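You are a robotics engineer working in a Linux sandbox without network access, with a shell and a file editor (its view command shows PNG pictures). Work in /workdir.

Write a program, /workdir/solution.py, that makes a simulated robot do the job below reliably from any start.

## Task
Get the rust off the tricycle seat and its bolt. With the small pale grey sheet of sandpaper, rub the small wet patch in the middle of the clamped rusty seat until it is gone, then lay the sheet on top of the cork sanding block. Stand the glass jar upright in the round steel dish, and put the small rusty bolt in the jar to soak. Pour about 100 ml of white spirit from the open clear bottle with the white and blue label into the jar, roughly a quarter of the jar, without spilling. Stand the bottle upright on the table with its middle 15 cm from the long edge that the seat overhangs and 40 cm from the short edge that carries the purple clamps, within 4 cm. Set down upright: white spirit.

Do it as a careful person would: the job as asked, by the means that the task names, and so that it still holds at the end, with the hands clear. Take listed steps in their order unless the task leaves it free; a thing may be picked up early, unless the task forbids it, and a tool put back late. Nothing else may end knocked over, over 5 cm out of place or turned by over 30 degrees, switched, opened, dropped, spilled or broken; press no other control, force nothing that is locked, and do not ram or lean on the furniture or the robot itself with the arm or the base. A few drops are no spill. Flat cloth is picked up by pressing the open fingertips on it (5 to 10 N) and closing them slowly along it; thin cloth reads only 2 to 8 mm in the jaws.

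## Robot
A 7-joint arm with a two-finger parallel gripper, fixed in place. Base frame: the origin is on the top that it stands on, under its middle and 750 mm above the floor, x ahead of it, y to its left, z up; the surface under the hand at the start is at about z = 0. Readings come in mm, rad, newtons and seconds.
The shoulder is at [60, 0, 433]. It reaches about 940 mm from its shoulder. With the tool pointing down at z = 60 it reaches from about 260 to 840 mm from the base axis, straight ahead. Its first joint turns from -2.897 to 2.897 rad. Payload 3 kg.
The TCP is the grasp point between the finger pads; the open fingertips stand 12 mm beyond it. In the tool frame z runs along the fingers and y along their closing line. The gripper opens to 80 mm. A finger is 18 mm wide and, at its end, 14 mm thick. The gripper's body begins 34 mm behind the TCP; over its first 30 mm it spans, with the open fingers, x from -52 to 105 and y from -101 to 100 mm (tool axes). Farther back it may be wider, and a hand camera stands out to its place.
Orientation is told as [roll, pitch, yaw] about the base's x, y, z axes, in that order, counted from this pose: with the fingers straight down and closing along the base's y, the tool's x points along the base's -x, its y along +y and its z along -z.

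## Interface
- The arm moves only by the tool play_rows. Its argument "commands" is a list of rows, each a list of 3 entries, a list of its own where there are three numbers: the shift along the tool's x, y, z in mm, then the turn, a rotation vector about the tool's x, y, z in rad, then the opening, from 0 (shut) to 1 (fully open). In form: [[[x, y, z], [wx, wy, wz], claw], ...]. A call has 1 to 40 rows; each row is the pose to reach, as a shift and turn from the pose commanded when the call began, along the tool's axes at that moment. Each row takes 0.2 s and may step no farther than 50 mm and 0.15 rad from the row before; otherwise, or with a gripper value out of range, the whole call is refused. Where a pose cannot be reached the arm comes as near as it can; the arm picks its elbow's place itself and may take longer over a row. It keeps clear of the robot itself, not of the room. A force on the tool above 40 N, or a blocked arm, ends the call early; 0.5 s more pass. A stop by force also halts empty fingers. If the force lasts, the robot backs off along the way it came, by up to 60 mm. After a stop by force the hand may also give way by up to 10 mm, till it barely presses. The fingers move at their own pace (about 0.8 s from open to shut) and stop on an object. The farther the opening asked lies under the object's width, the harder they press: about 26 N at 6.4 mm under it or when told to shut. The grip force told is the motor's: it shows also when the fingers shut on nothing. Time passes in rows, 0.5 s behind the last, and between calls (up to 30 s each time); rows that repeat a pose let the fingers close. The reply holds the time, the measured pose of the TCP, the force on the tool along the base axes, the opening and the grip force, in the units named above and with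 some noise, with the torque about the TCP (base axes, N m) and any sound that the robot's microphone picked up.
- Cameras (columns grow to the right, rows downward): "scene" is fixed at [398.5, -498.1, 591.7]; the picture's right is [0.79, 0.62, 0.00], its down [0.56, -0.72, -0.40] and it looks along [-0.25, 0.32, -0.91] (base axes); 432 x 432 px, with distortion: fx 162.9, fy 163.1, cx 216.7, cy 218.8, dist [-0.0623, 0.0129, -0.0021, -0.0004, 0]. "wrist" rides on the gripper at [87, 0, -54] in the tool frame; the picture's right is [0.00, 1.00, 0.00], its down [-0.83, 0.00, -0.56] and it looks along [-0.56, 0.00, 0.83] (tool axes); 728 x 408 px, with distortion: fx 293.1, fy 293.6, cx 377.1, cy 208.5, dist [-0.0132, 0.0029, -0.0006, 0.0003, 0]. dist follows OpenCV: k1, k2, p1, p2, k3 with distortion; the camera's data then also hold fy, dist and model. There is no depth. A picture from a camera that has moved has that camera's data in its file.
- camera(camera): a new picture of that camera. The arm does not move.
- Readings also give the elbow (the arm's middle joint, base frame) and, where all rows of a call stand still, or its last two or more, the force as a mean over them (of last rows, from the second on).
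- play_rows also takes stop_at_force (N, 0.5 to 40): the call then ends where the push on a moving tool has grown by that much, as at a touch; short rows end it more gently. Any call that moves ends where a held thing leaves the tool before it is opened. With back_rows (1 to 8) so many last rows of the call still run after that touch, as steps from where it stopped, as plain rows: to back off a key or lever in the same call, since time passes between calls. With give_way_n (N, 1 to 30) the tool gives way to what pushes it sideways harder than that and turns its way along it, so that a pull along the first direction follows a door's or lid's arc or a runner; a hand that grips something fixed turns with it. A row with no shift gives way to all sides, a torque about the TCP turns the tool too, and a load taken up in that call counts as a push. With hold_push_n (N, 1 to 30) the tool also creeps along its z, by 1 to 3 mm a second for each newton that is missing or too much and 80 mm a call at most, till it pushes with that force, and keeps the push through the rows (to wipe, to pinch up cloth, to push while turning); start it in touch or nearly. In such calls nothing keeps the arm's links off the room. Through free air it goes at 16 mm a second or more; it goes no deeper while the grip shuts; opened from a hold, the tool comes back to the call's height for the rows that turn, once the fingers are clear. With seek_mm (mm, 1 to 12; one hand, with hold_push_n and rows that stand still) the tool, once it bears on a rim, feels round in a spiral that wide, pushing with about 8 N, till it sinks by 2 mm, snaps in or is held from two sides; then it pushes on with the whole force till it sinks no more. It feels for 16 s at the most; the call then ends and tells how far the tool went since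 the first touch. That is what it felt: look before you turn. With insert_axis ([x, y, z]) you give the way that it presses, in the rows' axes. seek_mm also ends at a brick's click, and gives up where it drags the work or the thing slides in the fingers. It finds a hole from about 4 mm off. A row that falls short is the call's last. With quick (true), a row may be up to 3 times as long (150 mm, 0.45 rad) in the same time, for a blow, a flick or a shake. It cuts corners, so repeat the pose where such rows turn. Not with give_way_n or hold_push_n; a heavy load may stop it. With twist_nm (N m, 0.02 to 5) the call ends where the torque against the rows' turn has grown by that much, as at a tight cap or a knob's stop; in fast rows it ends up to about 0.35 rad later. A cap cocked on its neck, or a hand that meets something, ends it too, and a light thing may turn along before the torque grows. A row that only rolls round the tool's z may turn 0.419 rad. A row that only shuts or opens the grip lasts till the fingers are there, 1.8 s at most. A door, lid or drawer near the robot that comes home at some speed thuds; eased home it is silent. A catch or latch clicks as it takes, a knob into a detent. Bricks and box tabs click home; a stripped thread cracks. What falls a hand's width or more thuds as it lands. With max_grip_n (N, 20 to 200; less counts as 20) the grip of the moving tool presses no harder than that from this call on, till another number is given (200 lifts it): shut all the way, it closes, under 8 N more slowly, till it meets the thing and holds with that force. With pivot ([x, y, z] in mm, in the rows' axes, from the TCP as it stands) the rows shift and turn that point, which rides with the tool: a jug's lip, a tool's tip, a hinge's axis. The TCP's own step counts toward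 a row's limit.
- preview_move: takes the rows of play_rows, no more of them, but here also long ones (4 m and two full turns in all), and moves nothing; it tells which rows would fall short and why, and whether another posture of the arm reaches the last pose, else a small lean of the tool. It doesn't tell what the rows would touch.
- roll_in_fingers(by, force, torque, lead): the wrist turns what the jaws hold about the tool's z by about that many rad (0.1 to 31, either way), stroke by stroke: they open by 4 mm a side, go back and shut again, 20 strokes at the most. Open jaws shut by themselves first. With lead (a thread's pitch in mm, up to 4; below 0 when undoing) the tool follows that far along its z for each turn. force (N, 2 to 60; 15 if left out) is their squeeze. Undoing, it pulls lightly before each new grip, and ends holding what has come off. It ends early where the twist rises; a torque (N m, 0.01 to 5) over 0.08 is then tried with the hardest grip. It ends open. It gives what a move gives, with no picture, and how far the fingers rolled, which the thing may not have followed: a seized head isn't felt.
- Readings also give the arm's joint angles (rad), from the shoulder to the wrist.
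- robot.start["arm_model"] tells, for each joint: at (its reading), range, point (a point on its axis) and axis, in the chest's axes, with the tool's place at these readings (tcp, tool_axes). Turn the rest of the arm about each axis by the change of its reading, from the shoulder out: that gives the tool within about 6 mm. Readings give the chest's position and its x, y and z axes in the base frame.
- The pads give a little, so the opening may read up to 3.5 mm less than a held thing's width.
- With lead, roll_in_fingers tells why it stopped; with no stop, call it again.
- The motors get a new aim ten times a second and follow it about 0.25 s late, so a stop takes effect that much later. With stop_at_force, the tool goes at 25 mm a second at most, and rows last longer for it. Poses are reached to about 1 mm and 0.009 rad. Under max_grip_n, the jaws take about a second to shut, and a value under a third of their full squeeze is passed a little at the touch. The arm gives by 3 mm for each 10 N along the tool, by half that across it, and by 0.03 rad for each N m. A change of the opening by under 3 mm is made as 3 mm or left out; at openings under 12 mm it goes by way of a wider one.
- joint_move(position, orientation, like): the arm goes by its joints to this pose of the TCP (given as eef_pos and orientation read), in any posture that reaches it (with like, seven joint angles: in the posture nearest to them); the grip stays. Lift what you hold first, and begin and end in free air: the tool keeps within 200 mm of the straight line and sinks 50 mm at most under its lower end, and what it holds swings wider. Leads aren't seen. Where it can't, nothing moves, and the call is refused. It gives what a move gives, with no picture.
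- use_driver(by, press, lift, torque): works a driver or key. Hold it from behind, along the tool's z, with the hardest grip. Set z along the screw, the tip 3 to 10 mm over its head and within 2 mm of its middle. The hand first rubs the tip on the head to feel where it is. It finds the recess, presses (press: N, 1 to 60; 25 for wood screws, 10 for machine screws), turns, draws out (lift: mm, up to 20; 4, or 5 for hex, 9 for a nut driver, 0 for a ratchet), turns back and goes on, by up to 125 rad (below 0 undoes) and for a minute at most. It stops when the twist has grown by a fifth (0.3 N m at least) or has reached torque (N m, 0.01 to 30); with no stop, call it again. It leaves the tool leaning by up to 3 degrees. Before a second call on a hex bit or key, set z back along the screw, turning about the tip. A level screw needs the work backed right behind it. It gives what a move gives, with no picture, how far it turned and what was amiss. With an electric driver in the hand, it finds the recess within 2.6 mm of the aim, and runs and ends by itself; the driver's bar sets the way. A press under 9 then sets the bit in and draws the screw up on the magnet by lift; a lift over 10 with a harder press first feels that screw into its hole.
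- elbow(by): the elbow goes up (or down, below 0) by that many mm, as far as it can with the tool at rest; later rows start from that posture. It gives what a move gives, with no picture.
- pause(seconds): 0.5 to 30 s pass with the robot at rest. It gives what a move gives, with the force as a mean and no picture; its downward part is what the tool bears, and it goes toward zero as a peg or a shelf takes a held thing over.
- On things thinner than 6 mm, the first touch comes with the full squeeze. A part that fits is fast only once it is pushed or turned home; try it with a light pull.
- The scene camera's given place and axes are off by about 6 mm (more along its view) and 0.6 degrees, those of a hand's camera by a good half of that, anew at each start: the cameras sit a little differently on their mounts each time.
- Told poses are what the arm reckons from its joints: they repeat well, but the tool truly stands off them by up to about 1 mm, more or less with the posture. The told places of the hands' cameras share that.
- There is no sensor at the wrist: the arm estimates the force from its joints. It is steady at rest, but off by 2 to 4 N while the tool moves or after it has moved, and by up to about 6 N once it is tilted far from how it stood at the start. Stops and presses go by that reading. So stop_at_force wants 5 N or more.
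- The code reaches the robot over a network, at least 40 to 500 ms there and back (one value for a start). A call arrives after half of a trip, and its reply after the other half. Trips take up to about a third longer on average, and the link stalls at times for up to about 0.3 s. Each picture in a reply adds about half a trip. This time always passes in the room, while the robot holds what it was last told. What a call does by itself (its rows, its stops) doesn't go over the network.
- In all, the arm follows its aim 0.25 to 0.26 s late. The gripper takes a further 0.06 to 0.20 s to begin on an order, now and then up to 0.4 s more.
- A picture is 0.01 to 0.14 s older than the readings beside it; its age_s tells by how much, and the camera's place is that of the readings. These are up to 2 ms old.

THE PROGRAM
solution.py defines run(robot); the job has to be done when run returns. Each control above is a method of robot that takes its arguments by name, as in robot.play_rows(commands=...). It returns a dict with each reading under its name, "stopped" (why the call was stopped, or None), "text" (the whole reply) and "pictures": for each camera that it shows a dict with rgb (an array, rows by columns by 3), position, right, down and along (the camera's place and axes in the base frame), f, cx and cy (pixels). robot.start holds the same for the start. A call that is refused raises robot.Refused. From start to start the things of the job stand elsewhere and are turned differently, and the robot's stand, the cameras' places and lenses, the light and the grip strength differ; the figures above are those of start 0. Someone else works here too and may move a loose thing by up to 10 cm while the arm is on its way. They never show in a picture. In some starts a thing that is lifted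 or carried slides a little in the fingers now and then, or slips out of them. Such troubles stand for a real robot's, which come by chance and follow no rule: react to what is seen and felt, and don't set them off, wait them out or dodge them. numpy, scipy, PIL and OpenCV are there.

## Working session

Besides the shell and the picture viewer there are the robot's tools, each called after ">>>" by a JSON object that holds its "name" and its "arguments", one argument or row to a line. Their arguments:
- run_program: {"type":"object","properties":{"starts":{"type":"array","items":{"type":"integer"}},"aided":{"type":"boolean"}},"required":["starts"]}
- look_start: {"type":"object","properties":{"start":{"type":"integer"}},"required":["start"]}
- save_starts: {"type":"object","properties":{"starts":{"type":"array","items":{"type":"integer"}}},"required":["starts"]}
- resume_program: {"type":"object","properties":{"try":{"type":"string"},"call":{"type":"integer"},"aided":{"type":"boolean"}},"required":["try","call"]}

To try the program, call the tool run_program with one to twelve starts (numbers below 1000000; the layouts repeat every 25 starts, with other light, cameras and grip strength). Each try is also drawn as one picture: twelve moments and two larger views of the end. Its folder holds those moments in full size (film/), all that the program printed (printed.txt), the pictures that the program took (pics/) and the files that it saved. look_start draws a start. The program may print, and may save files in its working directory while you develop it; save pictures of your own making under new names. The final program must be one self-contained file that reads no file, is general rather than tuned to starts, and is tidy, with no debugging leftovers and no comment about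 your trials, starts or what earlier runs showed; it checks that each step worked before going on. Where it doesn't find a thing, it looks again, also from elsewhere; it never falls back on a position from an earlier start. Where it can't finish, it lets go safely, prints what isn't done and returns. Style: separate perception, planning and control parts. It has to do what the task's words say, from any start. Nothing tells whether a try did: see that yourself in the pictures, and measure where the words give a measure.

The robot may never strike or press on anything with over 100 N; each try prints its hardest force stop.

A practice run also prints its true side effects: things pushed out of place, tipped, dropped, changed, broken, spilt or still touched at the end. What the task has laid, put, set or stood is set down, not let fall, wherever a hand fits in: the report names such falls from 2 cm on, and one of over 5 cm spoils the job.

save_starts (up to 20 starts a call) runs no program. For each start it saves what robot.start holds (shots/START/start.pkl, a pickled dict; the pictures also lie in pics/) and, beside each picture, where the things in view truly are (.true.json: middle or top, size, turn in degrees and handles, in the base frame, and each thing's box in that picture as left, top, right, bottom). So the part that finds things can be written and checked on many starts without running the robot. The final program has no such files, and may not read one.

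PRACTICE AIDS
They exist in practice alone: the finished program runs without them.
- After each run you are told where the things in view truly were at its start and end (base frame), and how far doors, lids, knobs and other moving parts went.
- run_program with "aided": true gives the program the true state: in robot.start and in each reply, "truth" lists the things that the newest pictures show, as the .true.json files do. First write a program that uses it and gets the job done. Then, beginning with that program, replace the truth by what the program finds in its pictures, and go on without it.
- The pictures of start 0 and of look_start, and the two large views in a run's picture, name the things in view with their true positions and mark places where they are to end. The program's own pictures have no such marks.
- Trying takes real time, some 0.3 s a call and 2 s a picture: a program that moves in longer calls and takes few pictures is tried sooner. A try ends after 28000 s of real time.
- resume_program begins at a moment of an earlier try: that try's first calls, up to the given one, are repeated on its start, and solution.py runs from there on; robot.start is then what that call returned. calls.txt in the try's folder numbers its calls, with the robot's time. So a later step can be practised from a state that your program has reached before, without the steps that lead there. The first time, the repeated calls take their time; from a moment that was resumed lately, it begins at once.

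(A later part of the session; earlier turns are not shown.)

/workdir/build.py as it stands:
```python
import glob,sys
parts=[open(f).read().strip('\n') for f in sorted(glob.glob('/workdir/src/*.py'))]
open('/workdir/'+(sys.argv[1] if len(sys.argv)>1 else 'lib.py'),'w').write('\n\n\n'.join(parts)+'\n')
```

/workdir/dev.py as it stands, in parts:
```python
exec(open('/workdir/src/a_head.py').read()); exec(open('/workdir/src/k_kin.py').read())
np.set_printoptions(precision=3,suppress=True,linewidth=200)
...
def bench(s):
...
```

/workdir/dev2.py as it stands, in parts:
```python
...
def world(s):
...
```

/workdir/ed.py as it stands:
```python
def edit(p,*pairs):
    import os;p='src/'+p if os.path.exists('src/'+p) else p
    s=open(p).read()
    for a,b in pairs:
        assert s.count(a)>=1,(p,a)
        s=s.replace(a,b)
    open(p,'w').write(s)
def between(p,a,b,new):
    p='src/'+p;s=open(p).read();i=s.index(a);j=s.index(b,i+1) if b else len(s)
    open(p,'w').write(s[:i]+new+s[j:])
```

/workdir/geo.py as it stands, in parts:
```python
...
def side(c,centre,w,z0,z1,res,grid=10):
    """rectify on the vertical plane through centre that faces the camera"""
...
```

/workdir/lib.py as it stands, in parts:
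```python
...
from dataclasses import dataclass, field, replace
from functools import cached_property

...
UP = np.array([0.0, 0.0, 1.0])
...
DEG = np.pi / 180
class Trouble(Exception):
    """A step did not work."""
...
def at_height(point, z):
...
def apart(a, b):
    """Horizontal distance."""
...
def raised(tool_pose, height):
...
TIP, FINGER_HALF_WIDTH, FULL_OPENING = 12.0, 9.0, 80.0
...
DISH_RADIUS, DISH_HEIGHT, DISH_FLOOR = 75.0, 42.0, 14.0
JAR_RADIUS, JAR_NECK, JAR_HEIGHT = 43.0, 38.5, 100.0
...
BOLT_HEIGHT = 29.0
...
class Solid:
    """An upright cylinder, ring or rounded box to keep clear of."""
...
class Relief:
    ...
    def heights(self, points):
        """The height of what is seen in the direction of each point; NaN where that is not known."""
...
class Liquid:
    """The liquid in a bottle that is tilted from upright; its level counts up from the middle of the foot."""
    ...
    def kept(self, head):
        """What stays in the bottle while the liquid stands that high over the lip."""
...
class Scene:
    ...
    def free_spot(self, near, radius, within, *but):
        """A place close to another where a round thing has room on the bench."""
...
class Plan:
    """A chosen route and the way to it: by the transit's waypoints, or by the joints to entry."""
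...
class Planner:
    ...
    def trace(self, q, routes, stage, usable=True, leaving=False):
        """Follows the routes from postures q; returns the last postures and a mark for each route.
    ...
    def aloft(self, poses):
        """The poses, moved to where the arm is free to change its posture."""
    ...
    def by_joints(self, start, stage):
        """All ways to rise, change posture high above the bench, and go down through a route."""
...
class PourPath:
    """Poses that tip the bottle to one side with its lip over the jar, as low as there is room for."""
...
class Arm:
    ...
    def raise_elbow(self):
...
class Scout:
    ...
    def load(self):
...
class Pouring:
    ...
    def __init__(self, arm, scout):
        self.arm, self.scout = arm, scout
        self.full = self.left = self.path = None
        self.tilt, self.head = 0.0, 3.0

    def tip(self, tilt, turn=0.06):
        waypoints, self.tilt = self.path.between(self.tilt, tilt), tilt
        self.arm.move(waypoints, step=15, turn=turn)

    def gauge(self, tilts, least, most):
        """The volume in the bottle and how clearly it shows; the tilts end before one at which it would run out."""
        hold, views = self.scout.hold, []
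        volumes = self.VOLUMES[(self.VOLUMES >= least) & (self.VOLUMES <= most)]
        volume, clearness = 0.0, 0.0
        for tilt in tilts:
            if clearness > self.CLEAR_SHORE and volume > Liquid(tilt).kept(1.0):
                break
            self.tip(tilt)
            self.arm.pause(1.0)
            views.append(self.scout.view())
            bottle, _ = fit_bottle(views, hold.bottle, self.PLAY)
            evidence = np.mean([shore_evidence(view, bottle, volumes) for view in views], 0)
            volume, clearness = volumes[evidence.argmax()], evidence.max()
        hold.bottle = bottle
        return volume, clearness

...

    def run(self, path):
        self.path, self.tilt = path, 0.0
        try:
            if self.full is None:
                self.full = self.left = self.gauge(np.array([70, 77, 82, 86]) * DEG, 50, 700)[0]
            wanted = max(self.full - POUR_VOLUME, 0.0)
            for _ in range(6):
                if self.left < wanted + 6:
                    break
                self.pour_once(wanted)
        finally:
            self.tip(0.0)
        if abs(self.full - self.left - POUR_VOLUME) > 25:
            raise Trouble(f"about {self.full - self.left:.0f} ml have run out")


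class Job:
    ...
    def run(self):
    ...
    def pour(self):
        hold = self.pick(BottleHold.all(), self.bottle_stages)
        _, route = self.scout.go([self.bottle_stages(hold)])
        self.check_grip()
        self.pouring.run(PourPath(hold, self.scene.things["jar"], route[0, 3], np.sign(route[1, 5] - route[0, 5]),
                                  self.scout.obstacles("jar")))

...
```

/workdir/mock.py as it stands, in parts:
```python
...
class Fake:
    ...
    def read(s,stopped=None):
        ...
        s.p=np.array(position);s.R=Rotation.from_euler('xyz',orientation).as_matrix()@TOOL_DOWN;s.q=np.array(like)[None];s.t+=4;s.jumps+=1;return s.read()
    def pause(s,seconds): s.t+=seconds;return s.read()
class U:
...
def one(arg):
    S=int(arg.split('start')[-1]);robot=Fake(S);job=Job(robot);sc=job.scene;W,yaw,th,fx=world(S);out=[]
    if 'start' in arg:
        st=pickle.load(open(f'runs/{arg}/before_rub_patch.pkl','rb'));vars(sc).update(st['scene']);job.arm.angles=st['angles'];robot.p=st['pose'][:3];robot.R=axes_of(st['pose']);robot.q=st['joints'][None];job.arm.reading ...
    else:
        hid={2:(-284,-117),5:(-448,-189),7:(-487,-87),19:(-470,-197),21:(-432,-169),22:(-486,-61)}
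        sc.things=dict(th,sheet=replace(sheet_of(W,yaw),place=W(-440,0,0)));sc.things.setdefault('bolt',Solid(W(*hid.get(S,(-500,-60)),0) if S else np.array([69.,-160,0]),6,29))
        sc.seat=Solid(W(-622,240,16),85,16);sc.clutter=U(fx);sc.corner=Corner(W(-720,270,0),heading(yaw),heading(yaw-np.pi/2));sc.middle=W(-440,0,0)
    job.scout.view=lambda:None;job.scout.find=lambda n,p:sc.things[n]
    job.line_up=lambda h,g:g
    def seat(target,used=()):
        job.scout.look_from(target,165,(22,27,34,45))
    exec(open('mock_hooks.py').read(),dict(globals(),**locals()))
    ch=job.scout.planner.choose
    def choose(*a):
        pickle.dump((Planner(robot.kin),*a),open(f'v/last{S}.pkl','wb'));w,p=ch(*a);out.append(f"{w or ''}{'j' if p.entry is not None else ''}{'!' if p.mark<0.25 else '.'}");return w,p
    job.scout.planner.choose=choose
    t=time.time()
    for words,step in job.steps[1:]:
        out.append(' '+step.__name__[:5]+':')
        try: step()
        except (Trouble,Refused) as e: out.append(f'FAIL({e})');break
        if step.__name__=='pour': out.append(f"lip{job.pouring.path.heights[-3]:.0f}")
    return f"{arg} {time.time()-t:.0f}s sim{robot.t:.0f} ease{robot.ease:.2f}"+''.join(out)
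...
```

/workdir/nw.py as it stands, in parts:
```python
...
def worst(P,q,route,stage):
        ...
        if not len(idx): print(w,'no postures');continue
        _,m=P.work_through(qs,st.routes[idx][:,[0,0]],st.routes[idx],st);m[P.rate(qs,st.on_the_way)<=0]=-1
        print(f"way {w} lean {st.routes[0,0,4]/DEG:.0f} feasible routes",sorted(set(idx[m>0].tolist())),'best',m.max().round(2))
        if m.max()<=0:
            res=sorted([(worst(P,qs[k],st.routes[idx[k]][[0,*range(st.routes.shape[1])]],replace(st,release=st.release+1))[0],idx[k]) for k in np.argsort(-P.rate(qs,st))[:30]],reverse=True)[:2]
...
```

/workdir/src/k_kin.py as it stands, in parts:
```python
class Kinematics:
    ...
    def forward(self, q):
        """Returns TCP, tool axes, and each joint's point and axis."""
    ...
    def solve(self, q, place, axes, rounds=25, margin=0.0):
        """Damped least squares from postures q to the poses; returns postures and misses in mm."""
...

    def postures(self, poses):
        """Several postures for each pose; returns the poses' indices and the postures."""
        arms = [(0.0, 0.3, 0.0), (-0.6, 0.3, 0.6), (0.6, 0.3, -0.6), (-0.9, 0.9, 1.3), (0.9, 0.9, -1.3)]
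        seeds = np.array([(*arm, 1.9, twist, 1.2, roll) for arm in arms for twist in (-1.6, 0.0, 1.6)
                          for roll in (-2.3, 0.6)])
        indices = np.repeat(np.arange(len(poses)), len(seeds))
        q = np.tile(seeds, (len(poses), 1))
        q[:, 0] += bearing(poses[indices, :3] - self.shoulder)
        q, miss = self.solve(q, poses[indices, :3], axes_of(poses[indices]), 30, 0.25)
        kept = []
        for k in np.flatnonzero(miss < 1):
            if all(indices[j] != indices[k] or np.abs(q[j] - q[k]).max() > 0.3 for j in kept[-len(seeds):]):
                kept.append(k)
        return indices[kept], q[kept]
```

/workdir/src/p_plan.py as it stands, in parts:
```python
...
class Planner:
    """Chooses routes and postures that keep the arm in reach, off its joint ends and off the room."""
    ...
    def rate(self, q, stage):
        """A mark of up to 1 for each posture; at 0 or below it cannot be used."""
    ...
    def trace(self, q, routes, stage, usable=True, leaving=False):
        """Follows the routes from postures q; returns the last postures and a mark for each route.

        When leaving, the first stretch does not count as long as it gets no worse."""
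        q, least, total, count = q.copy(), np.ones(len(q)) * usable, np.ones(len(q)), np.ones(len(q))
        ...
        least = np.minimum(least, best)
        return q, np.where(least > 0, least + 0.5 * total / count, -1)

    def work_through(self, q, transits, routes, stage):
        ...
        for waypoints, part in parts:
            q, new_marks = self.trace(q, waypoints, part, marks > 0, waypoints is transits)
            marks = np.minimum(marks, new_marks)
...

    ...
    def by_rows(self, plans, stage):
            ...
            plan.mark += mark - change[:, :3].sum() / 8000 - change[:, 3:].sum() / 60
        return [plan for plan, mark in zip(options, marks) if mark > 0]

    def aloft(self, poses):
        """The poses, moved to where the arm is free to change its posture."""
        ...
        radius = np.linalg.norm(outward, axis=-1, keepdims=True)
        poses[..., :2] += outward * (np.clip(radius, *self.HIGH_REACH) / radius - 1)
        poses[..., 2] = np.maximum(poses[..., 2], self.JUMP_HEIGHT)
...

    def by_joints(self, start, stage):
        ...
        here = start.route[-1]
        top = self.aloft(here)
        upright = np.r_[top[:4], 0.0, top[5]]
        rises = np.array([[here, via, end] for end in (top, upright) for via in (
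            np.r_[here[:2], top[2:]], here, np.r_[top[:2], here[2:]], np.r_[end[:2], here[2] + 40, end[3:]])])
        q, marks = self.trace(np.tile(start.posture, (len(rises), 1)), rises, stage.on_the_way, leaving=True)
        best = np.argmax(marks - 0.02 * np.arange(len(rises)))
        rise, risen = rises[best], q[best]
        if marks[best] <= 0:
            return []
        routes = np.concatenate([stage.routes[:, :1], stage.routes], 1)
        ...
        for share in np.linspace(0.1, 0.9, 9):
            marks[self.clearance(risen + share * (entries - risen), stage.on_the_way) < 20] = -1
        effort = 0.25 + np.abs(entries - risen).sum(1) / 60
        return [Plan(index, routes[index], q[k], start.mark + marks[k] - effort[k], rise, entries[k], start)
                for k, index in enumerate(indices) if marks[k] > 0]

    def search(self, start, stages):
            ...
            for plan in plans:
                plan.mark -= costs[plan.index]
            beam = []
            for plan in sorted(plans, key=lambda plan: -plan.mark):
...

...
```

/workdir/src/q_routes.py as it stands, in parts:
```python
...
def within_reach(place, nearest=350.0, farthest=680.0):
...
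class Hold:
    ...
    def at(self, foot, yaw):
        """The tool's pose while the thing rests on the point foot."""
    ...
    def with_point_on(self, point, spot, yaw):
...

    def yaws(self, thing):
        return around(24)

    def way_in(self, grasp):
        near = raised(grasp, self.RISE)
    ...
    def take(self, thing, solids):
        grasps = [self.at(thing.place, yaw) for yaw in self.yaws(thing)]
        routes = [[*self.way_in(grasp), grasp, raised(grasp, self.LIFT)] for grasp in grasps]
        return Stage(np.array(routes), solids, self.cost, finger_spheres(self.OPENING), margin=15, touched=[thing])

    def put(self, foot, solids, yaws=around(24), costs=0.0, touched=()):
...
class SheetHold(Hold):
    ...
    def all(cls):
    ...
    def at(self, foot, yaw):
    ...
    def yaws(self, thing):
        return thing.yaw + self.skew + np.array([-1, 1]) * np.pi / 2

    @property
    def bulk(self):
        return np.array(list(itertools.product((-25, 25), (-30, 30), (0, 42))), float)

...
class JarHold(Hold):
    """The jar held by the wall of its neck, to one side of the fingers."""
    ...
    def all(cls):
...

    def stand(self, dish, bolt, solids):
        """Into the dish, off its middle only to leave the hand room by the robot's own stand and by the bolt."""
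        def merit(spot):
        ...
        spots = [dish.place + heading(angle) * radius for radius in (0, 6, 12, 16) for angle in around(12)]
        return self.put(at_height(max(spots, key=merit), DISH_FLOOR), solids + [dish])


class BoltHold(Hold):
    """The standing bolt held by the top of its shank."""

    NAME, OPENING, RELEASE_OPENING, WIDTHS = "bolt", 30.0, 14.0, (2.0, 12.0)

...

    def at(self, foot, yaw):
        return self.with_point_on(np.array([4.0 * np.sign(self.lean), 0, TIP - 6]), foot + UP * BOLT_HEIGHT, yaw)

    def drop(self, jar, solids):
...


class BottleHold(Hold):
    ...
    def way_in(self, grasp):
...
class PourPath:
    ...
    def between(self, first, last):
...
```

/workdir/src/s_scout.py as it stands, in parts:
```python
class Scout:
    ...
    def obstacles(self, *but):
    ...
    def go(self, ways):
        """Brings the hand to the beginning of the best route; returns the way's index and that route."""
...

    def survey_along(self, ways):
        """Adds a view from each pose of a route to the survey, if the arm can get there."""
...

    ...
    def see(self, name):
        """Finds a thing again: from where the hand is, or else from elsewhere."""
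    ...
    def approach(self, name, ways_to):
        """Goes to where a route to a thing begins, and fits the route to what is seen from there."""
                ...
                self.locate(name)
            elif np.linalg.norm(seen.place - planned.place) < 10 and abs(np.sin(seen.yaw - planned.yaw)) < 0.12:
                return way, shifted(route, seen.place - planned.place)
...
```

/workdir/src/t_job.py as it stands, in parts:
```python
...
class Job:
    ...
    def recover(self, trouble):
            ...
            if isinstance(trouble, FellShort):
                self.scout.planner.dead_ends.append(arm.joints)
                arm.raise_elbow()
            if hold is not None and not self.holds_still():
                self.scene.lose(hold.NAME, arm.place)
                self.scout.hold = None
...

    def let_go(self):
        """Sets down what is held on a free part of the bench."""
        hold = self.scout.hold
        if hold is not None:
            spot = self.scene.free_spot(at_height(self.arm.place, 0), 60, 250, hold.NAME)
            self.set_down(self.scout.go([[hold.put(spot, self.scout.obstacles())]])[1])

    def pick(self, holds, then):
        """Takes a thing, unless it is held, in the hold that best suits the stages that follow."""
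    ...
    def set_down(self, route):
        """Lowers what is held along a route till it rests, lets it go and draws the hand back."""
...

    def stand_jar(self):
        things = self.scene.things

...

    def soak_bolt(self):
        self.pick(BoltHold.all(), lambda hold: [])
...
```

View /workdir/v/a.png

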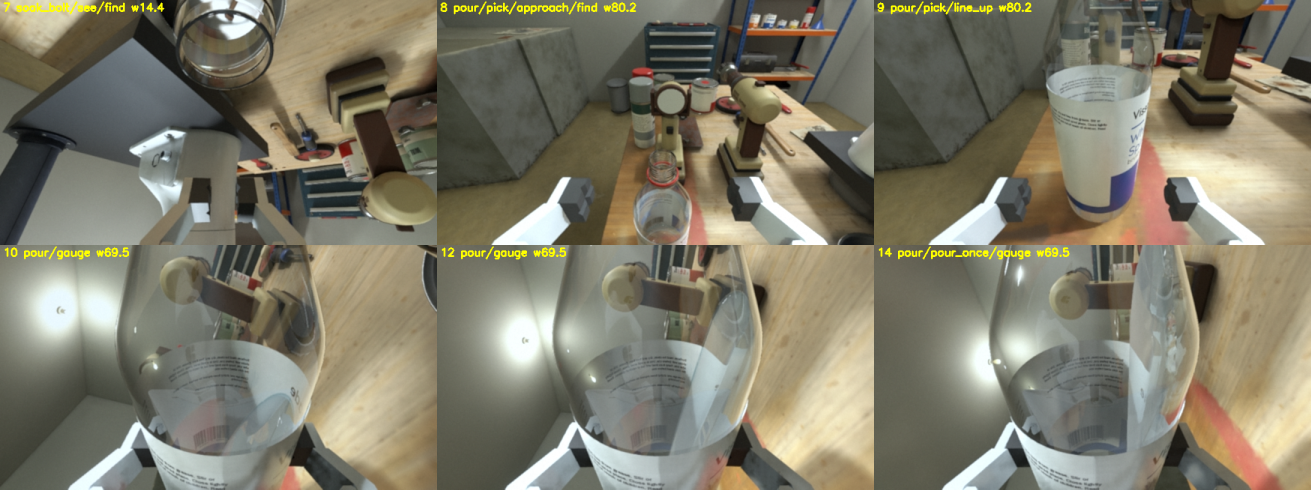

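```bash
cd /workdir; export OMP_NUM_THREADS=1 OPENBLAS_NUM_THREADS=1
python - <<'E'
from ed import edit,between
edit('q_routes.py',('''    def yaws(self, thing):
        return around(24)

''','''    def grasps(self, thing):
        return [self.at(thing.place, yaw) for yaw in around(24)]

'''),('''        grasps = [self.at(thing.place, yaw) for yaw in self.yaws(thing)]
        routes = [[*self.way_in(grasp), grasp, raised(grasp, self.LIFT)] for grasp in grasps]''',
'''        routes = [[*self.way_in(grasp), grasp, raised(grasp, self.LIFT)] for grasp in self.grasps(thing)]'''),
('''        return thing.yaw + self.skew + np.array([-1, 1]) * np.pi / 2
''','''        return thing.yaw + self.skew + np.array([-1, 1]) * np.pi / 2

    def grasps(self, thing):
        return [self.at(thing.place, yaw) for yaw in self.yaws(thing)]
'''),
('''    """The standing bolt held by the top of its shank."""

    NAME, OPENING, RELEASE_OPENING, WIDTHS = "bolt", 30.0, 14.0, (2.0, 12.0)''','''    """The bolt held by the top of its shank, or across its middle if it lies."""

    NAME, OPENING, RELEASE_OPENING, WIDTHS = "bolt", 30.0, 18.0, (2.0, 13.0)'''),
('''        return self.with_point_on(np.array([4.0 * np.sign(self.lean), 0, TIP - 6]), foot + UP * BOLT_HEIGHT, yaw)
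''','''        return self.with_point_on(np.array([4.0 * np.sign(self.lean), 0, TIP - 9]), foot + UP * BOLT_HEIGHT, yaw)

    def grasps(self, thing):
        if thing.top == BOLT_HEIGHT:
            return super().grasps(thing)
        edge = np.array([FINGER_HALF_WIDTH * np.sign(self.lean), 0, TIP])
        return [self.with_point_on(edge, thing.place + UP, thing.yaw + turn + skew * DEG)
                for turn in around(2) for skew in (0, -25, 25)]
'''),
('''    def stand(self, dish, bolt, solids):
        """Into''','''    @staticmethod
    def spot(dish, bolt):
        """In'''),('"""In the dish, off','"""In the dish, off'),
('''        return self.put(at_height(max(spots, key=merit), DISH_FLOOR), solids + [dish])''','''        return at_height(max(spots, key=merit), DISH_FLOOR)'''))
edit('s_scout.py',('''            elif np.linalg.norm(seen.place - planned.place) < 10 and abs(np.sin(seen.yaw - planned.yaw)) < 0.12:''',
'''            elif (np.linalg.norm(seen.place - planned.place) < 10 and abs(seen.top - planned.top) < 1
                  and abs(np.sin(seen.yaw - planned.yaw)) < 0.12):'''),
('''    def survey_along(self, ways):''','''    def can_go(self, ways):
        try:
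            return bool(self.planner.choose(self.arm.pose, self.arm.joints, ways))
        except NoWay:
            return False

    def survey_along(self, ways):'''))
edit('t_job.py',('''    def let_go(self):
        """Sets down what is held on a free part of the bench."""
        hold = self.scout.hold
        if hold is not None:
            spot = self.scene.free_spot(at_height(self.arm.place, 0), 60, 250, hold.NAME)
            self.set_down(self.scout.go([[hold.put(spot, self.scout.obstacles())]])[1])
''','''    def let_go(self):
        """Sets down what is held on a free part of the bench."""
        hold = self.scout.hold
        if hold is not None:
            nears = [within_reach(place, 420, 620) for place in (self.arm.place, self.scene.middle)]
            spots = [self.scene.free_spot(near, 60, within, hold.NAME) for near in nears for within in (250, 100)]
            self.set_down(self.scout.go([[hold.put(spot, self.scout.obstacles())] for spot in spots])[1])
'''))
between('t_job.py','    def stand_jar(self):','    def soak_bolt(self):','''    def make_room(self):
        """Moves the bolt aside if the jar, once in the dish, would leave the hand no way to it."""
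        scout, things = self.scout, self.scene.things
        if scout.hold is None:
            jar = Solid(JarHold.spot(things["dish"], things["bolt"]), JAR_RADIUS + 10, DISH_FLOOR + JAR_HEIGHT)
            solids = scout.obstacles("bolt", "jar") + [jar]
            if not scout.can_go([[hold.take(things["bolt"], solids)] for hold in BoltHold.all()]):
                self.pick(BoltHold.all(), lambda hold: [])
        if isinstance(scout.hold, BoltHold):
            self.let_go()
            scout.see("bolt")

    def stand_jar(self):
        things = self.scene.things

        def into(dish, hold):
            return [hold.put(hold.spot(dish, things["bolt"]), self.scene.obstacles("jar"))]

        self.make_room()
        hold = self.pick(JarHold.all(), lambda hold: into(things["dish"], hold))
        self.set_down(self.scout.approach("dish", lambda dish: [into(dish, hold)])[1])
        if apart(self.scout.see("jar").place, things["dish"].place) > DISH_RADIUS - JAR_RADIUS:
            raise Trouble("the jar does not stand in the dish")

''')
edit('mock.py',("Solid(W(*hid.get(S,(-500,-60)),0) if S else np.array([69.,-160,0]),6,29)","Solid(W(*hid.get(S,(-500,-60)),0) if S else np.array([69.,-160,0]),6,29.)"))
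E
grep -n '"""In the dish' -A3 src/q_routes.py; python build.py; (timeout 1500 python mock.py 0 4 2 1 3 5 6 7 8 9 10 11 12 13 14 15 16 17 18 19 20 21 22 23 24 > v/mock.txt 2>&1 &); sleep 240; cat v/mock.txt
```

```text
202:        """In the dish, off its middle only to leave the hand room by the robot's own stand and by the bolt."""
203-        def merit(spot):
204-            return (min(STAND_PLATE.distance(spot), JAR_RADIUS + 20) + 0.3 * min(apart(spot, ARM_TRUNK.place), 260)
205-                    + 0.4 * min(apart(spot, bolt.place), 150) - 0.2 * apart(spot, dish.place))
0 58s sim230 ease0.50 rub_p:.j... lay_s:. stand:5!.3j.. soak_:3.1. pour:j..lip131 stand:.
4 44s sim107 ease-0.05 rub_p:.j!.. lay_s:j! stand:j.4.FAIL(there is no clear way for the arm)
2 123s sim221 ease0.05 rub_p:.3.j!. lay_s:. stand:1j... soak_:.. pour:j..lip131 stand:.
1 69s sim203 ease0.46 rub_p:.j..j. lay_s:. stand:4.2.. soak_:4.5! pour:j..lip131 stand:.
3 47s sim213 ease0.57 rub_p:.... lay_s:. stand:.2.. soak_:.5! pour:j..lip131 stand:.
5 53s sim198 ease0.61 rub_p:.j... lay_s:j. stand:3j.3.. soak_:3.3! pour:j..lip131 stand:.
6 43s sim195 ease0.67 rub_p:.... lay_s:. stand:.2.. soak_:1.1j! pour:j..lip131 stand:.
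```

```bash
cd /workdir; export OMP_NUM_THREADS=1 OPENBLAS_NUM_THREADS=1; python - <<'E'
from dev2 import *
for S in range(25):
    W,yaw,th,fx=world(S);B=Rotation.from_rotvec(UP*yaw).as_matrix();b=lambda p:tuple(((np.asarray(p)[:3]-W(0,0,0))@B)[:2].round().astype(int).tolist())
    print(S,'base',b(np.array([60,0,0])),'yaw',round(yaw/DEG),' '.join(f"{n}{b(t.place)}" for n,t in th.items()).replace(', ',','))
E
python nw.py v/last4.pkl
```

```text
0 base (-362, -338) yaw -135 jar(-666,-257) dish(-258,-98) bottle(-284,175) block(-443,140)
1 base (-212, -338) yaw -135 jar(-534,-221) dish(-318,-176) bottle(-324,141) block(-450,106) bolt(-335,61)
2 base (30, -320) yaw -90 jar(-591,-232) dish(-343,-248) bottle(-282,92) block(-435,124)
3 base (-427, -338) yaw -45 jar(-630,-105) dish(-260,-202) bottle(-270,186) block(-450,206) bolt(-420,-38)
4 base (-328, -337) yaw -45 jar(-535,-131) dish(-189,-209) bottle(-374,144) block(-260,225) bolt(-420,49)
5 base (-312, -337) yaw -135 jar(-643,-29) dish(-278,-131) bottle(-320,116) block(-463,115)
6 base (-528, -338) yaw -45 jar(-627,-21) dish(-317,-158) bottle(-253,127) block(-442,192) bolt(-485,-51)
7 base (-528, -338) yaw -45 jar(-668,-28) dish(-311,-218) bottle(-240,100) block(-300,225)
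8 base (-170, -320) yaw -90 jar(-490,-217) dish(-316,-169) bottle(-338,-22) block(-457,149) bolt(-430,58)
9 base (-263, -337) yaw -135 jar(-649,-250) dish(-297,-110) bottle(-243,76) block(-464,95) bolt(-456,-66)
10 base (-570, -320) yaw -90 jar(-570,-26) dish(-315,-211) bottle(-236,6) block(-428,206) bolt(-488,81)
11 base (-263, -337) yaw -135 jar(-543,-111) dish(-314,-147) bottle(-205,191) block(-433,180) bolt(-333,-23)
12 base (-370, -320) yaw -90 jar(-645,-273) dish(-167,-212) bottle(-207,118) block(-426,90) bolt(-399,-118)
13 base (-212, -338) yaw -135 jar(-603,-185) dish(-411,-243) bottle(-267,228) block(-419,222) bolt(-500,-135)
14 base (-312, -337) yaw -135 jar(-596,-308) dish(-267,-144) bottle(-288,81) block(-444,211) bolt(-440,-54)
15 base (-70, -320) yaw -90 jar(-351,-227) dish(-266,-61) bottle(-294,160) block(-443,120)
16 base (-170, -320) yaw -90 jar(-652,-187) dish(-453,-190) bottle(-282,199) block(-446,203) bolt(-484,58)
17 base (-362, -338) yaw -135 jar(-535,-91) dish(-269,-123) bottle(-279,131) block(-453,140) bolt(-380,42)
18 base (-170, -320) yaw -90 jar(-600,-113) dish(-339,-193) bottle(-280,153) block(-429,228) bolt(-378,-57)
19 base (-170, -320) yaw -90 jar(-470,-274) dish(-273,-68) bottle(-243,130) block(-429,121)
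20 base (-312, -337) yaw -135 jar(-646,-223) dish(-306,-147) bottle(-253,221) block(-418,105) bolt(-478,-119)
21 base (-528, -338) yaw -45 jar(-428,-95) dish(-198,-246) bottle(-215,182) block(-443,122)
22 base (-170, -320) yaw -90 jar(-591,-246) dish(-420,-183) bottle(-242,211) block(-461,218)
23 base (-312, -337) yaw -135 jar(-516,-108) dish(-316,-140) bottle(-229,35) block(-409,180) bolt(-496,-15)
24 base (-280, -380) yaw -180 jar(-670,-288) dish(-270,-31) bottle(-278,154) block(-424,124)
here [ 94.26 283.55 121.    -1.83   0.44   0.  ] [ 0.39  0.46  0.85  2.72 -0.6   0.66 -2.61] rate [1.]
way 0 lean 25 feasible routes [] best -1.0
     10 -3.83 leg0 1/1 miss 0 ease 0.83 clear -28 U [1.42, 0.37, -1.24, 2.79, 0.87, 0.85, -3.28]
     9 -4.03 leg1 1/5 miss 0 ease 0.63 clear -29 U [1.36, 0.31, -1.3, 2.85, 0.92, 0.8, -3.19]
```

```bash
cd /workdir; export OMP_NUM_THREADS=1 OPENBLAS_NUM_THREADS=1
python - <<'E'
from ed import edit,between
edit('a_head.py',("from functools import cached_property","from functools import cached_property, partial"))
edit('t_job.py',("self.full = self.left = self.path = None","self.full = self.left = self.lay_path = None"),
("self.path.between(self.tilt, tilt), tilt","self.lay_path().between(self.tilt, tilt), tilt"),
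("            if clearness > self.CLEAR_SHORE and volume > Liquid(tilt).kept(1.0):","            if len(views) > 1 and clearness > self.CLEAR_SHORE and volume > Liquid(tilt).kept(1.0):"),
('''    def run(self, path):
        self.path, self.tilt = path, 0.0
''','''    def run(self, lay_path):
        """The path is laid anew for each move, since the bottle may shift in the fingers."""
        self.lay_path, self.tilt = lay_path, 0.0
'''),("np.array([70, 77, 82, 86]) * DEG, 50, 700)","np.array([70, 76, 82, 86]) * DEG, 50, 450)"),
('''        self.pouring.run(PourPath(hold, self.scene.things["jar"], route[0, 3], np.sign(route[1, 5] - route[0, 5]),
                                  self.scout.obstacles("jar")))''','''        yaw, side = route[0, 3], np.sign(route[1, 5] - route[0, 5])
        self.pouring.run(partial(PourPath, hold, self.scene.things["jar"], yaw, side, self.scout.obstacles("jar")))'''))
edit('mock.py',("job.pouring.path.heights[-3]","job.pouring.lay_path().heights[-3]"))
E
python -c "
from lib import *
print([(t,round(Liquid(t*DEG).kept(1.0))) for t in (60,65,70,76,82,86,90,94,98,102,105)])"; sleep 200; cat v/mock.txt | tail -n +8
```

```text
[(60, 750), (65, 737), (70, 710), (76, 645), (82, 490), (86, 354), (90, 218), (94, 98), (98, 26), (102, 5), (105, 0)]
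7 48s sim202 ease0.54 rub_p:.j... lay_s:. stand:1.2.. soak_:1.1. pour:j..lip131 stand:.
8 65s sim205 ease0.23 rub_p:.5j!.. lay_s:. stand:.6j.. soak_:j.8j! pour:j..lip131 stand:.
9 51s sim193 ease0.87 rub_p:.j..j. lay_s:. stand:.3.. soak_:.3. pour:j..lip131 stand:.
10 55s sim215 ease0.62 rub_p:.11j!.. lay_s:. stand:.2.. soak_:.1. pour:j..lip131 stand:.
11 68s sim204 ease0.37 rub_p:.j..j. lay_s:. stand:.3.. soak_:.5! pour:j..lip131 stand:.
12 52s sim166 ease0.60 rub_p:.j... lay_s:. stand:3.6j.. soak_:3.3j! pour:j.FAIL(there is no clear way for the arm)
13 83s sim213 ease0.68 rub_p:.... lay_s:j. stand:j.6.. soak_:j.6j! pour:..lip131 stand:.
14 67s sim197 ease0.34 rub_p:.j..j. lay_s:. stand:.3.. soak_:.5! pour:j..lip131 stand:.
```

```bash
cd /workdir; export OMP_NUM_THREADS=1 OPENBLAS_NUM_THREADS=1; sed -i 's/np.array(\[70, 76, 82, 86\]) \* DEG, 50, 450/np.array([76, 82, 86, 88]) * DEG, 50, 450/' src/t_job.py; python nw.py v/last12.pkl; sleep 180; tail -n +16 v/mock.txt
```

```text
here [ 502.24 -158.76  115.      3.93    1.57    3.14] [ 0.58  1.27 -0.63  1.62 -0.35  1.64 -0.67] rate [1.]
way 0 lean 90 feasible routes [1, 3, 12, 14, 16, 18, 20] best 1.47
     route 12 360 0 -2.26 leg6 2/2 miss 0 ease 0.00 clear -20 U [-0.33, 1.73, -1.05, 2.32, 0.79, 2.44, 0.66]
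     route 14 360 0 -3.22 leg5 2/2 miss 0 ease 0.00 clear -29 U [-0.35, 1.73, -1.03, 2.22, 0.78, 2.33, 0.44]
     transit 14 230 1 -4.03 leg3 5/5 miss 0 ease 0.19 clear -37 U [0.91, 1.66, -0.46, 2.98, -2.05, 1.95, 1.51]
15 39s sim136 ease0.49 rub_p:.2... lay_s:. stand:.2.. soak_:j.. pour:FAIL(there is no clear way for the arm)
16 59s sim206 ease0.67 rub_p:.j... lay_s:. stand:.2.. soak_:.1j! pour:j..lip131 stand:.
17 58s sim204 ease0.51 rub_p:.2!.. lay_s:. stand:.3.. soak_:.3j! pour:j..lip131 stand:.
18 51s sim196 ease0.65 rub_p:.j... lay_s:. stand:j.2.. soak_:.5! pour:j..lip131 stand:.
19 47s sim207 ease0.63 rub_p:.j... lay_s:. stand:.3j.. soak_:1.1j! pour:j..lip131 stand:.
20 56s sim200 ease0.56 rub_p:.j... lay_s:j. stand:.3.. soak_:1.5! pour:j..lip131 stand:.
21 44s sim218 ease0.66 rub_p:.3... lay_s:. stand:4.2.. soak_:3.j. pour:j..lip131 stand:.
22 34s sim136 ease0.12 rub_p:.j... lay_s:. stand:j.2.. soak_:.4! pour:FAIL(there is no clear way for the arm)
```

```bash
cd /workdir; export OMP_NUM_THREADS=1 OPENBLAS_NUM_THREADS=1; tail -n 2 v/mock.txt; python build.py; python nw.py v/last15.pkl; python nw.py v/last22.pkl
```

```text
21 44s sim218 ease0.66 rub_p:.3... lay_s:. stand:4.2.. soak_:3.j. pour:j..lip131 stand:.
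22 34s sim136 ease0.12 rub_p:.j... lay_s:. stand:j.2.. soak_:.4! pour:FAIL(there is no clear way for the arm)
here [319.   196.   209.     4.71   0.     0.  ] [-0.52 -0.41  1.42  2.89  0.94  0.51  1.58] rate [0.49]
way 0 lean 90 feasible routes [18, 19, 20, 21] best 1.5
     route 21 200.0 0 -4.38 leg0 1/8 miss 338 ease 0.00 clear 66 base [-0.81, -1.36, 1.85, 2.7, 2.16, 0.21, 2.08]
     route 21 0.0 0 -4.38 leg0 1/8 miss 338 ease 0.00 clear 66 base [-0.81, -1.36, 1.85, 2.7, 2.16, 0.21, 2.08]
     route 21 200.0 1 -4.49 leg0 1/8 miss 349 ease 0.00 clear 44 base [-0.76, -1.39, 1.82, 2.78, 2.27, 0.39, 2.08]
way 1 lean 90 feasible routes [18, 19, 20, 21] best 1.5
     route 21 200.0 0 -4.39 leg0 1/7 miss 339 ease 0.00 clear 66 base [-0.81, -1.36, 1.85, 2.7, 2.16, 0.21, 2.08]
     route 21 0.0 0 -4.39 leg0 1/7 miss 339 ease 0.00 clear 66 base [-0.81, -1.36, 1.85, 2.7, 2.16, 0.21, 2.08]
     route 21 200.0 1 -4.49 leg0 1/7 miss 349 ease 0.00 clear 44 base [-0.76, -1.39, 1.82, 2.78, 2.27, 0.39, 2.08]
here [195.16 260.94 219.25   3.67   0.49   0.  ] [ 2.83  0.24 -1.78  2.74  0.54  0.99 -3.1 ] rate [0.12]
way 0 lean 90 feasible routes [17, 18, 19, 20, 21, 22, 23] best 1.5
     route 18 200.0 0 0.0 leg0 2/8 miss 0 ease 0.00 clear 115 base [1.61, 1.73, -1.32, 1.66, 0.16, 1.47, -1.34]
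     route 18 0.0 0 0.0 leg0 2/8 miss 0 ease 0.00 clear 115 base [1.61, 1.73, -1.32, 1.66, 0.16, 1.47, -1.34]
     route 17 200.0 0 0.0 leg0 2/8 miss 0 ease 0.00 clear 110 r0top31 [1.32, 1.73, -1.35, 1.28, 0.16, 1.84, -1.31]
way 1 lean 90 feasible routes [17, 18, 19, 20, 21, 22, 23] best 1.5
     route 18 200.0 0 0.0 leg0 2/7 miss 0 ease 0.00 clear 115 base [1.61, 1.73, -1.32, 1.66, 0.16, 1.47, -1.33]
     route 18 0.0 0 0.0 leg0 2/7 miss 0 ease 0.00 clear 115 base [1.61, 1.73, -1.32, 1.66, 0.16, 1.47, -1.33]
     route 17 200.0 0 0.0 leg0 2/7 miss 0 ease 0.00 clear 109 r0top31 [1.32, 1.73, -1.35, 1.28, 0.16, 1.84, -1.31]
```

```bash
cd /workdir; export OMP_NUM_THREADS=1 OPENBLAS_NUM_THREADS=1; cat > nj.py <<'E'
from nw import *
for f in sys.argv[1:]:
    P,here,q,ways=pickle.load(open(f,'rb'));stage=ways[0][0];print(f,P.kin.low,P.kin.high)
    top=P.aloft(here);upright=np.r_[top[:4],0.0,top[5]]
    rises=np.array([[here,via,end] for end in (top,upright) for via in (np.r_[here[:2],top[2:]],here,np.r_[top[:2],here[2:]],np.r_[end[:2],here[2]+40,end[3:]])])
    qq,marks=P.trace(np.tile(q,(len(rises),1)),rises,stage.on_the_way,leaving=True);print(marks)
    for r in rises[[0,4,7]]: print(worst(P,q,r,stage.on_the_way)[0])
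    print(len(P.by_joints(Plan(-1,here[None],q),stage)))
E
python nj.py v/last15.pkl v/last22.pkl; tail -n 2 v/mock.txt
```

```text
v/last15.pkl [-2.86 -1.73 -2.86  0.1  -2.86 -0.58 -3.65] [2.86 1.73 2.86 3.04 2.86 3.12 2.08]
[-1. -1. -1. -1. -1. -1. -1. -1.]
(np.float64(-2.74), 'leg0 7/7 miss 0 ease 0.78 clear -38 base', [-0.2, -0.9, 0.87, 2.8, 0.72, 1.14, 1.65])
(np.float64(-2.74), 'leg0 7/7 miss 0 ease 0.78 clear -38 base', [-0.2, -0.9, 0.87, 2.8, 0.72, 1.14, 1.65])
(np.float64(-2.74), 'leg1 5/5 miss 0 ease 0.78 clear -38 base', [-0.2, -0.9, 0.87, 2.8, 0.72, 1.14, 1.65])
0
v/last22.pkl [-2.86 -1.73 -2.86  0.1  -2.86 -0.58 -3.65] [2.86 1.73 2.86 3.04 2.86 3.12 2.08]
[-1. -1. -1. -1. -1. -1. -1. -1.]
(np.float64(-4.51), 'leg0 6/6 miss 0 ease 0.01 clear -65 base', [2.86, 1.0, -2.02, 2.58, 0.77, 1.77, -3.42])
(np.float64(-4.51), 'leg0 6/6 miss 0 ease 0.01 clear -65 base', [2.86, 1.0, -2.02, 2.58, 0.77, 1.77, -3.42])
(np.float64(-2.52), 'leg0 2/4 miss 0 ease 0.00 clear -35 base', [2.86, 1.27, -1.67, 2.75, 1.27, 1.55, -3.53])
0
23 68s sim206 ease0.79 rub_p:.4j!.j. lay_s:. stand:.7.. soak_:.6! pour:..lip131 stand:.
24 44s sim205 ease0.20 rub_p:.!.. lay_s:. stand:.1j.. soak_:.. pour:j..lip131 stand:.
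```

```bash
cd /workdir; export OMP_NUM_THREADS=1 OPENBLAS_NUM_THREADS=1
python - <<'E'
from ed import edit,between
edit('k_kin.py',('''    def postures(self, poses):''','''    def swivel(self, q):
        """0 with the elbow on top, 1 with the arm lying on its side."""
        return self.forward(q)[3][:, 3, 2] ** 2

    def postures(self, poses):'''))
edit('p_plan.py',('''    def aloft(self, poses):''','''    def aloft(self, poses, farther=0.0):'''),
("(np.clip(radius, *self.HIGH_REACH) / radius - 1)","(np.clip(radius + farther, *self.HIGH_REACH) / radius - 1)"),
('''        top = self.aloft(here)
        upright = np.r_[top[:4], 0.0, top[5]]
        rises = np.array([[here, via, end] for end in (top, upright) for via in (
            np.r_[here[:2], top[2:]], here, np.r_[top[:2], here[2:]], np.r_[end[:2], here[2] + 40, end[3:]])])
''','''        tops = [self.aloft(here, farther) for farther in (0, 100, 200)]
        ends = [np.r_[top[:4], lean, top[5]] for top in tops for lean in (here[4], 0.0)]
        rises = np.array([[here, via, end] for end in ends for via in (
            np.r_[here[:2], end[2], here[3:]], here, np.r_[end[:2], here[2:]], np.r_[end[:2], here[2] + 40, end[3:]])])
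'''),('''                plan.mark -= costs[plan.index]
''','''                plan.mark -= costs[plan.index] + 0.5 * self.kin.swivel(plan.posture)[0]
'''))
edit('t_job.py',('''                self.scout.planner.dead_ends.append(arm.joints)
                arm.raise_elbow()
''','''                self.scout.planner.dead_ends.append(arm.joints)
            if isinstance(trouble, (FellShort, NoWay)):
                arm.raise_elbow()
'''))
edit('mock.py',('''    def pause(s,seconds)''','''    def elbow(s,by):
        z0=s.kin.forward(s.q)[2][0,3,2]
        for _ in range(60):
            tcp,tool,pts,ax=s.kin.forward(s.q);J=np.concatenate([np.cross(ax,tcp[:,None]-pts)/300,ax],2)[0];n=np.linalg.svd(J.T)[2][-1]
            qs,m=s.kin.solve(s.q+np.array([n,-n])*0.05,s.p,s.R,4);z=s.kin.forward(qs)[2][:,3,2]*np.sign(by)-1e3*(m>1);k=z.argmax()
            if z[k]<=pts[0,3,2]*np.sign(by) or abs(pts[0,3,2]-z0)>abs(by): break
            s.q=qs[k][None]
        return s.read()
    def pause(s,seconds)'''),
('''    ch=job.scout.planner.choose
''','''    ch=job.scout.planner.choose;se=job.scout.planner.search;lack=[]
    def search(st,stages): r=se(st,stages);lack.append(len(stages)-r[0]);return r
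    job.scout.planner.search=search
'''),("pickle.dump((Planner(robot.kin),*a),open(f'v/last{S}.pkl','wb'));w,p=ch(*a);out.append(f\"{w or ''}","lack.clear();pickle.dump((Planner(robot.kin),*a),open(f'v/last{S}.pkl','wb'));w,p=ch(*a)\n        if min(lack): pickle.dump((Planner(robot.kin),*a),open(f'v/lack{S}.pkl','wb'))\n        out.append(f\"{'?'*min(lack)}{w or ''}"))
E
python build.py; timeout 570 python mock.py 12 15 22 4 2 8 17 24 10 23
```

```text
12 62s sim229 ease0.04 rub_p:.j... lay_s:. stand:3.6j.. soak_:5j.1! pour:j..lip131 stand:.
15 54s sim205 ease0.80 rub_p:.2..j. lay_s:. stand:.2.. soak_:.1. pour:j..lip131 stand:.
22 58s sim206 ease0.00 rub_p:.j... lay_s:. stand:.2.. soak_:.1. pour:j..lip131 stand:.
4 49s sim106 ease0.22 rub_p:.17!.j. lay_s:. stand:3j.?2.FAIL(there is no clear way for the arm)
2 141s sim218 ease0.05 rub_p:.3.j!. lay_s:. stand:1... soak_:.. pour:j..lip131 stand:.
8 83s sim206 ease0.24 rub_p:.10!.. lay_s:. stand:j.6.. soak_:j.8j! pour:j..lip131 stand:.
17 63s sim208 ease0.43 rub_p:.2!.. lay_s:. stand:j.3.. soak_:j.3! pour:j..lip131 stand:.
24 51s sim207 ease0.79 rub_p:.2... lay_s:. stand:j.1j.. soak_:.. pour:j..lip131 stand:.
10 71s sim220 ease0.78 rub_p:.12!j.. lay_s:. stand:.2.. soak_:.3! pour:j..lip131 stand:.
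23 82s sim185 ease0.57 rub_p:.7!.. lay_s:. stand:j.7.. soak_:j.6! pour:j..lip131 stand:.
   short [5.76]
   short [9.84]
   short [9.83]
```

```bash
cd /workdir; export OMP_NUM_THREADS=1 OPENBLAS_NUM_THREADS=1
python - <<'E'
from ed import edit,between
edit('p_plan.py',('''        """Follows the routes from postures q; returns the last postures and a mark for each route.
''','''        """Follows the routes from postures q; returns the last postures and marks, -inf where it does not go.
'''),
("        return q, np.where(least > 0, least + 0.5 * total / count, -1)","        return q, np.where(least > 0, 1 + 0.4 * np.log(least.clip(1e-3)) + 0.5 * total / count, -np.inf)"),
("part, marks > 0, waypoints is transits)","part, marks > -np.inf, waypoints is transits)"),
("zip(options, marks) if mark > 0]","zip(options, marks) if mark > -np.inf]"),
("        if marks[best] <= 0:\n","        if marks[best] == -np.inf:\n"),
("stage.on_the_way) < 20] = -1\n","stage.on_the_way) < 20] = -np.inf\n"),
("        effort = 0.25 + np.abs(entries - risen).sum(1) / 60\n","        effort = 0.25 + np.abs(entries - risen).sum(1) / 60 + max(0.8 - rise_mark, 0)\n"),
("rise, risen = rises[best], q[best]\n        if marks[best] == -np.inf:","rise, risen, rise_mark = rises[best], q[best], marks[best]\n        if rise_mark == -np.inf:"),
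("for k, index in enumerate(indices) if marks[k] > 0]","for k, index in enumerate(indices) if marks[k] > -np.inf]"))
edit('nw.py',("idx[m>0]","idx[m>-9]"),("m[P.rate(qs,st.on_the_way)<=0]=-1","m[P.rate(qs,st.on_the_way)<=0]=-np.inf"),("m.max()<=0","m.max()<-9"))
E
python build.py; timeout 570 python mock.py 12 22
printf 'import sys;sys.path.insert(0,"/workdir")\nfrom devrun import run\n' > solution.py
```

```text
12 63s sim230 ease0.42 rub_p:.j... lay_s:. stand:3.6j.. soak_:5.3! pour:j..lip131 stand:.
22 53s sim205 ease0.31 rub_p:.j... lay_s:. stand:.1j.. soak_:.1. pour:j..lip131 stand:.
```

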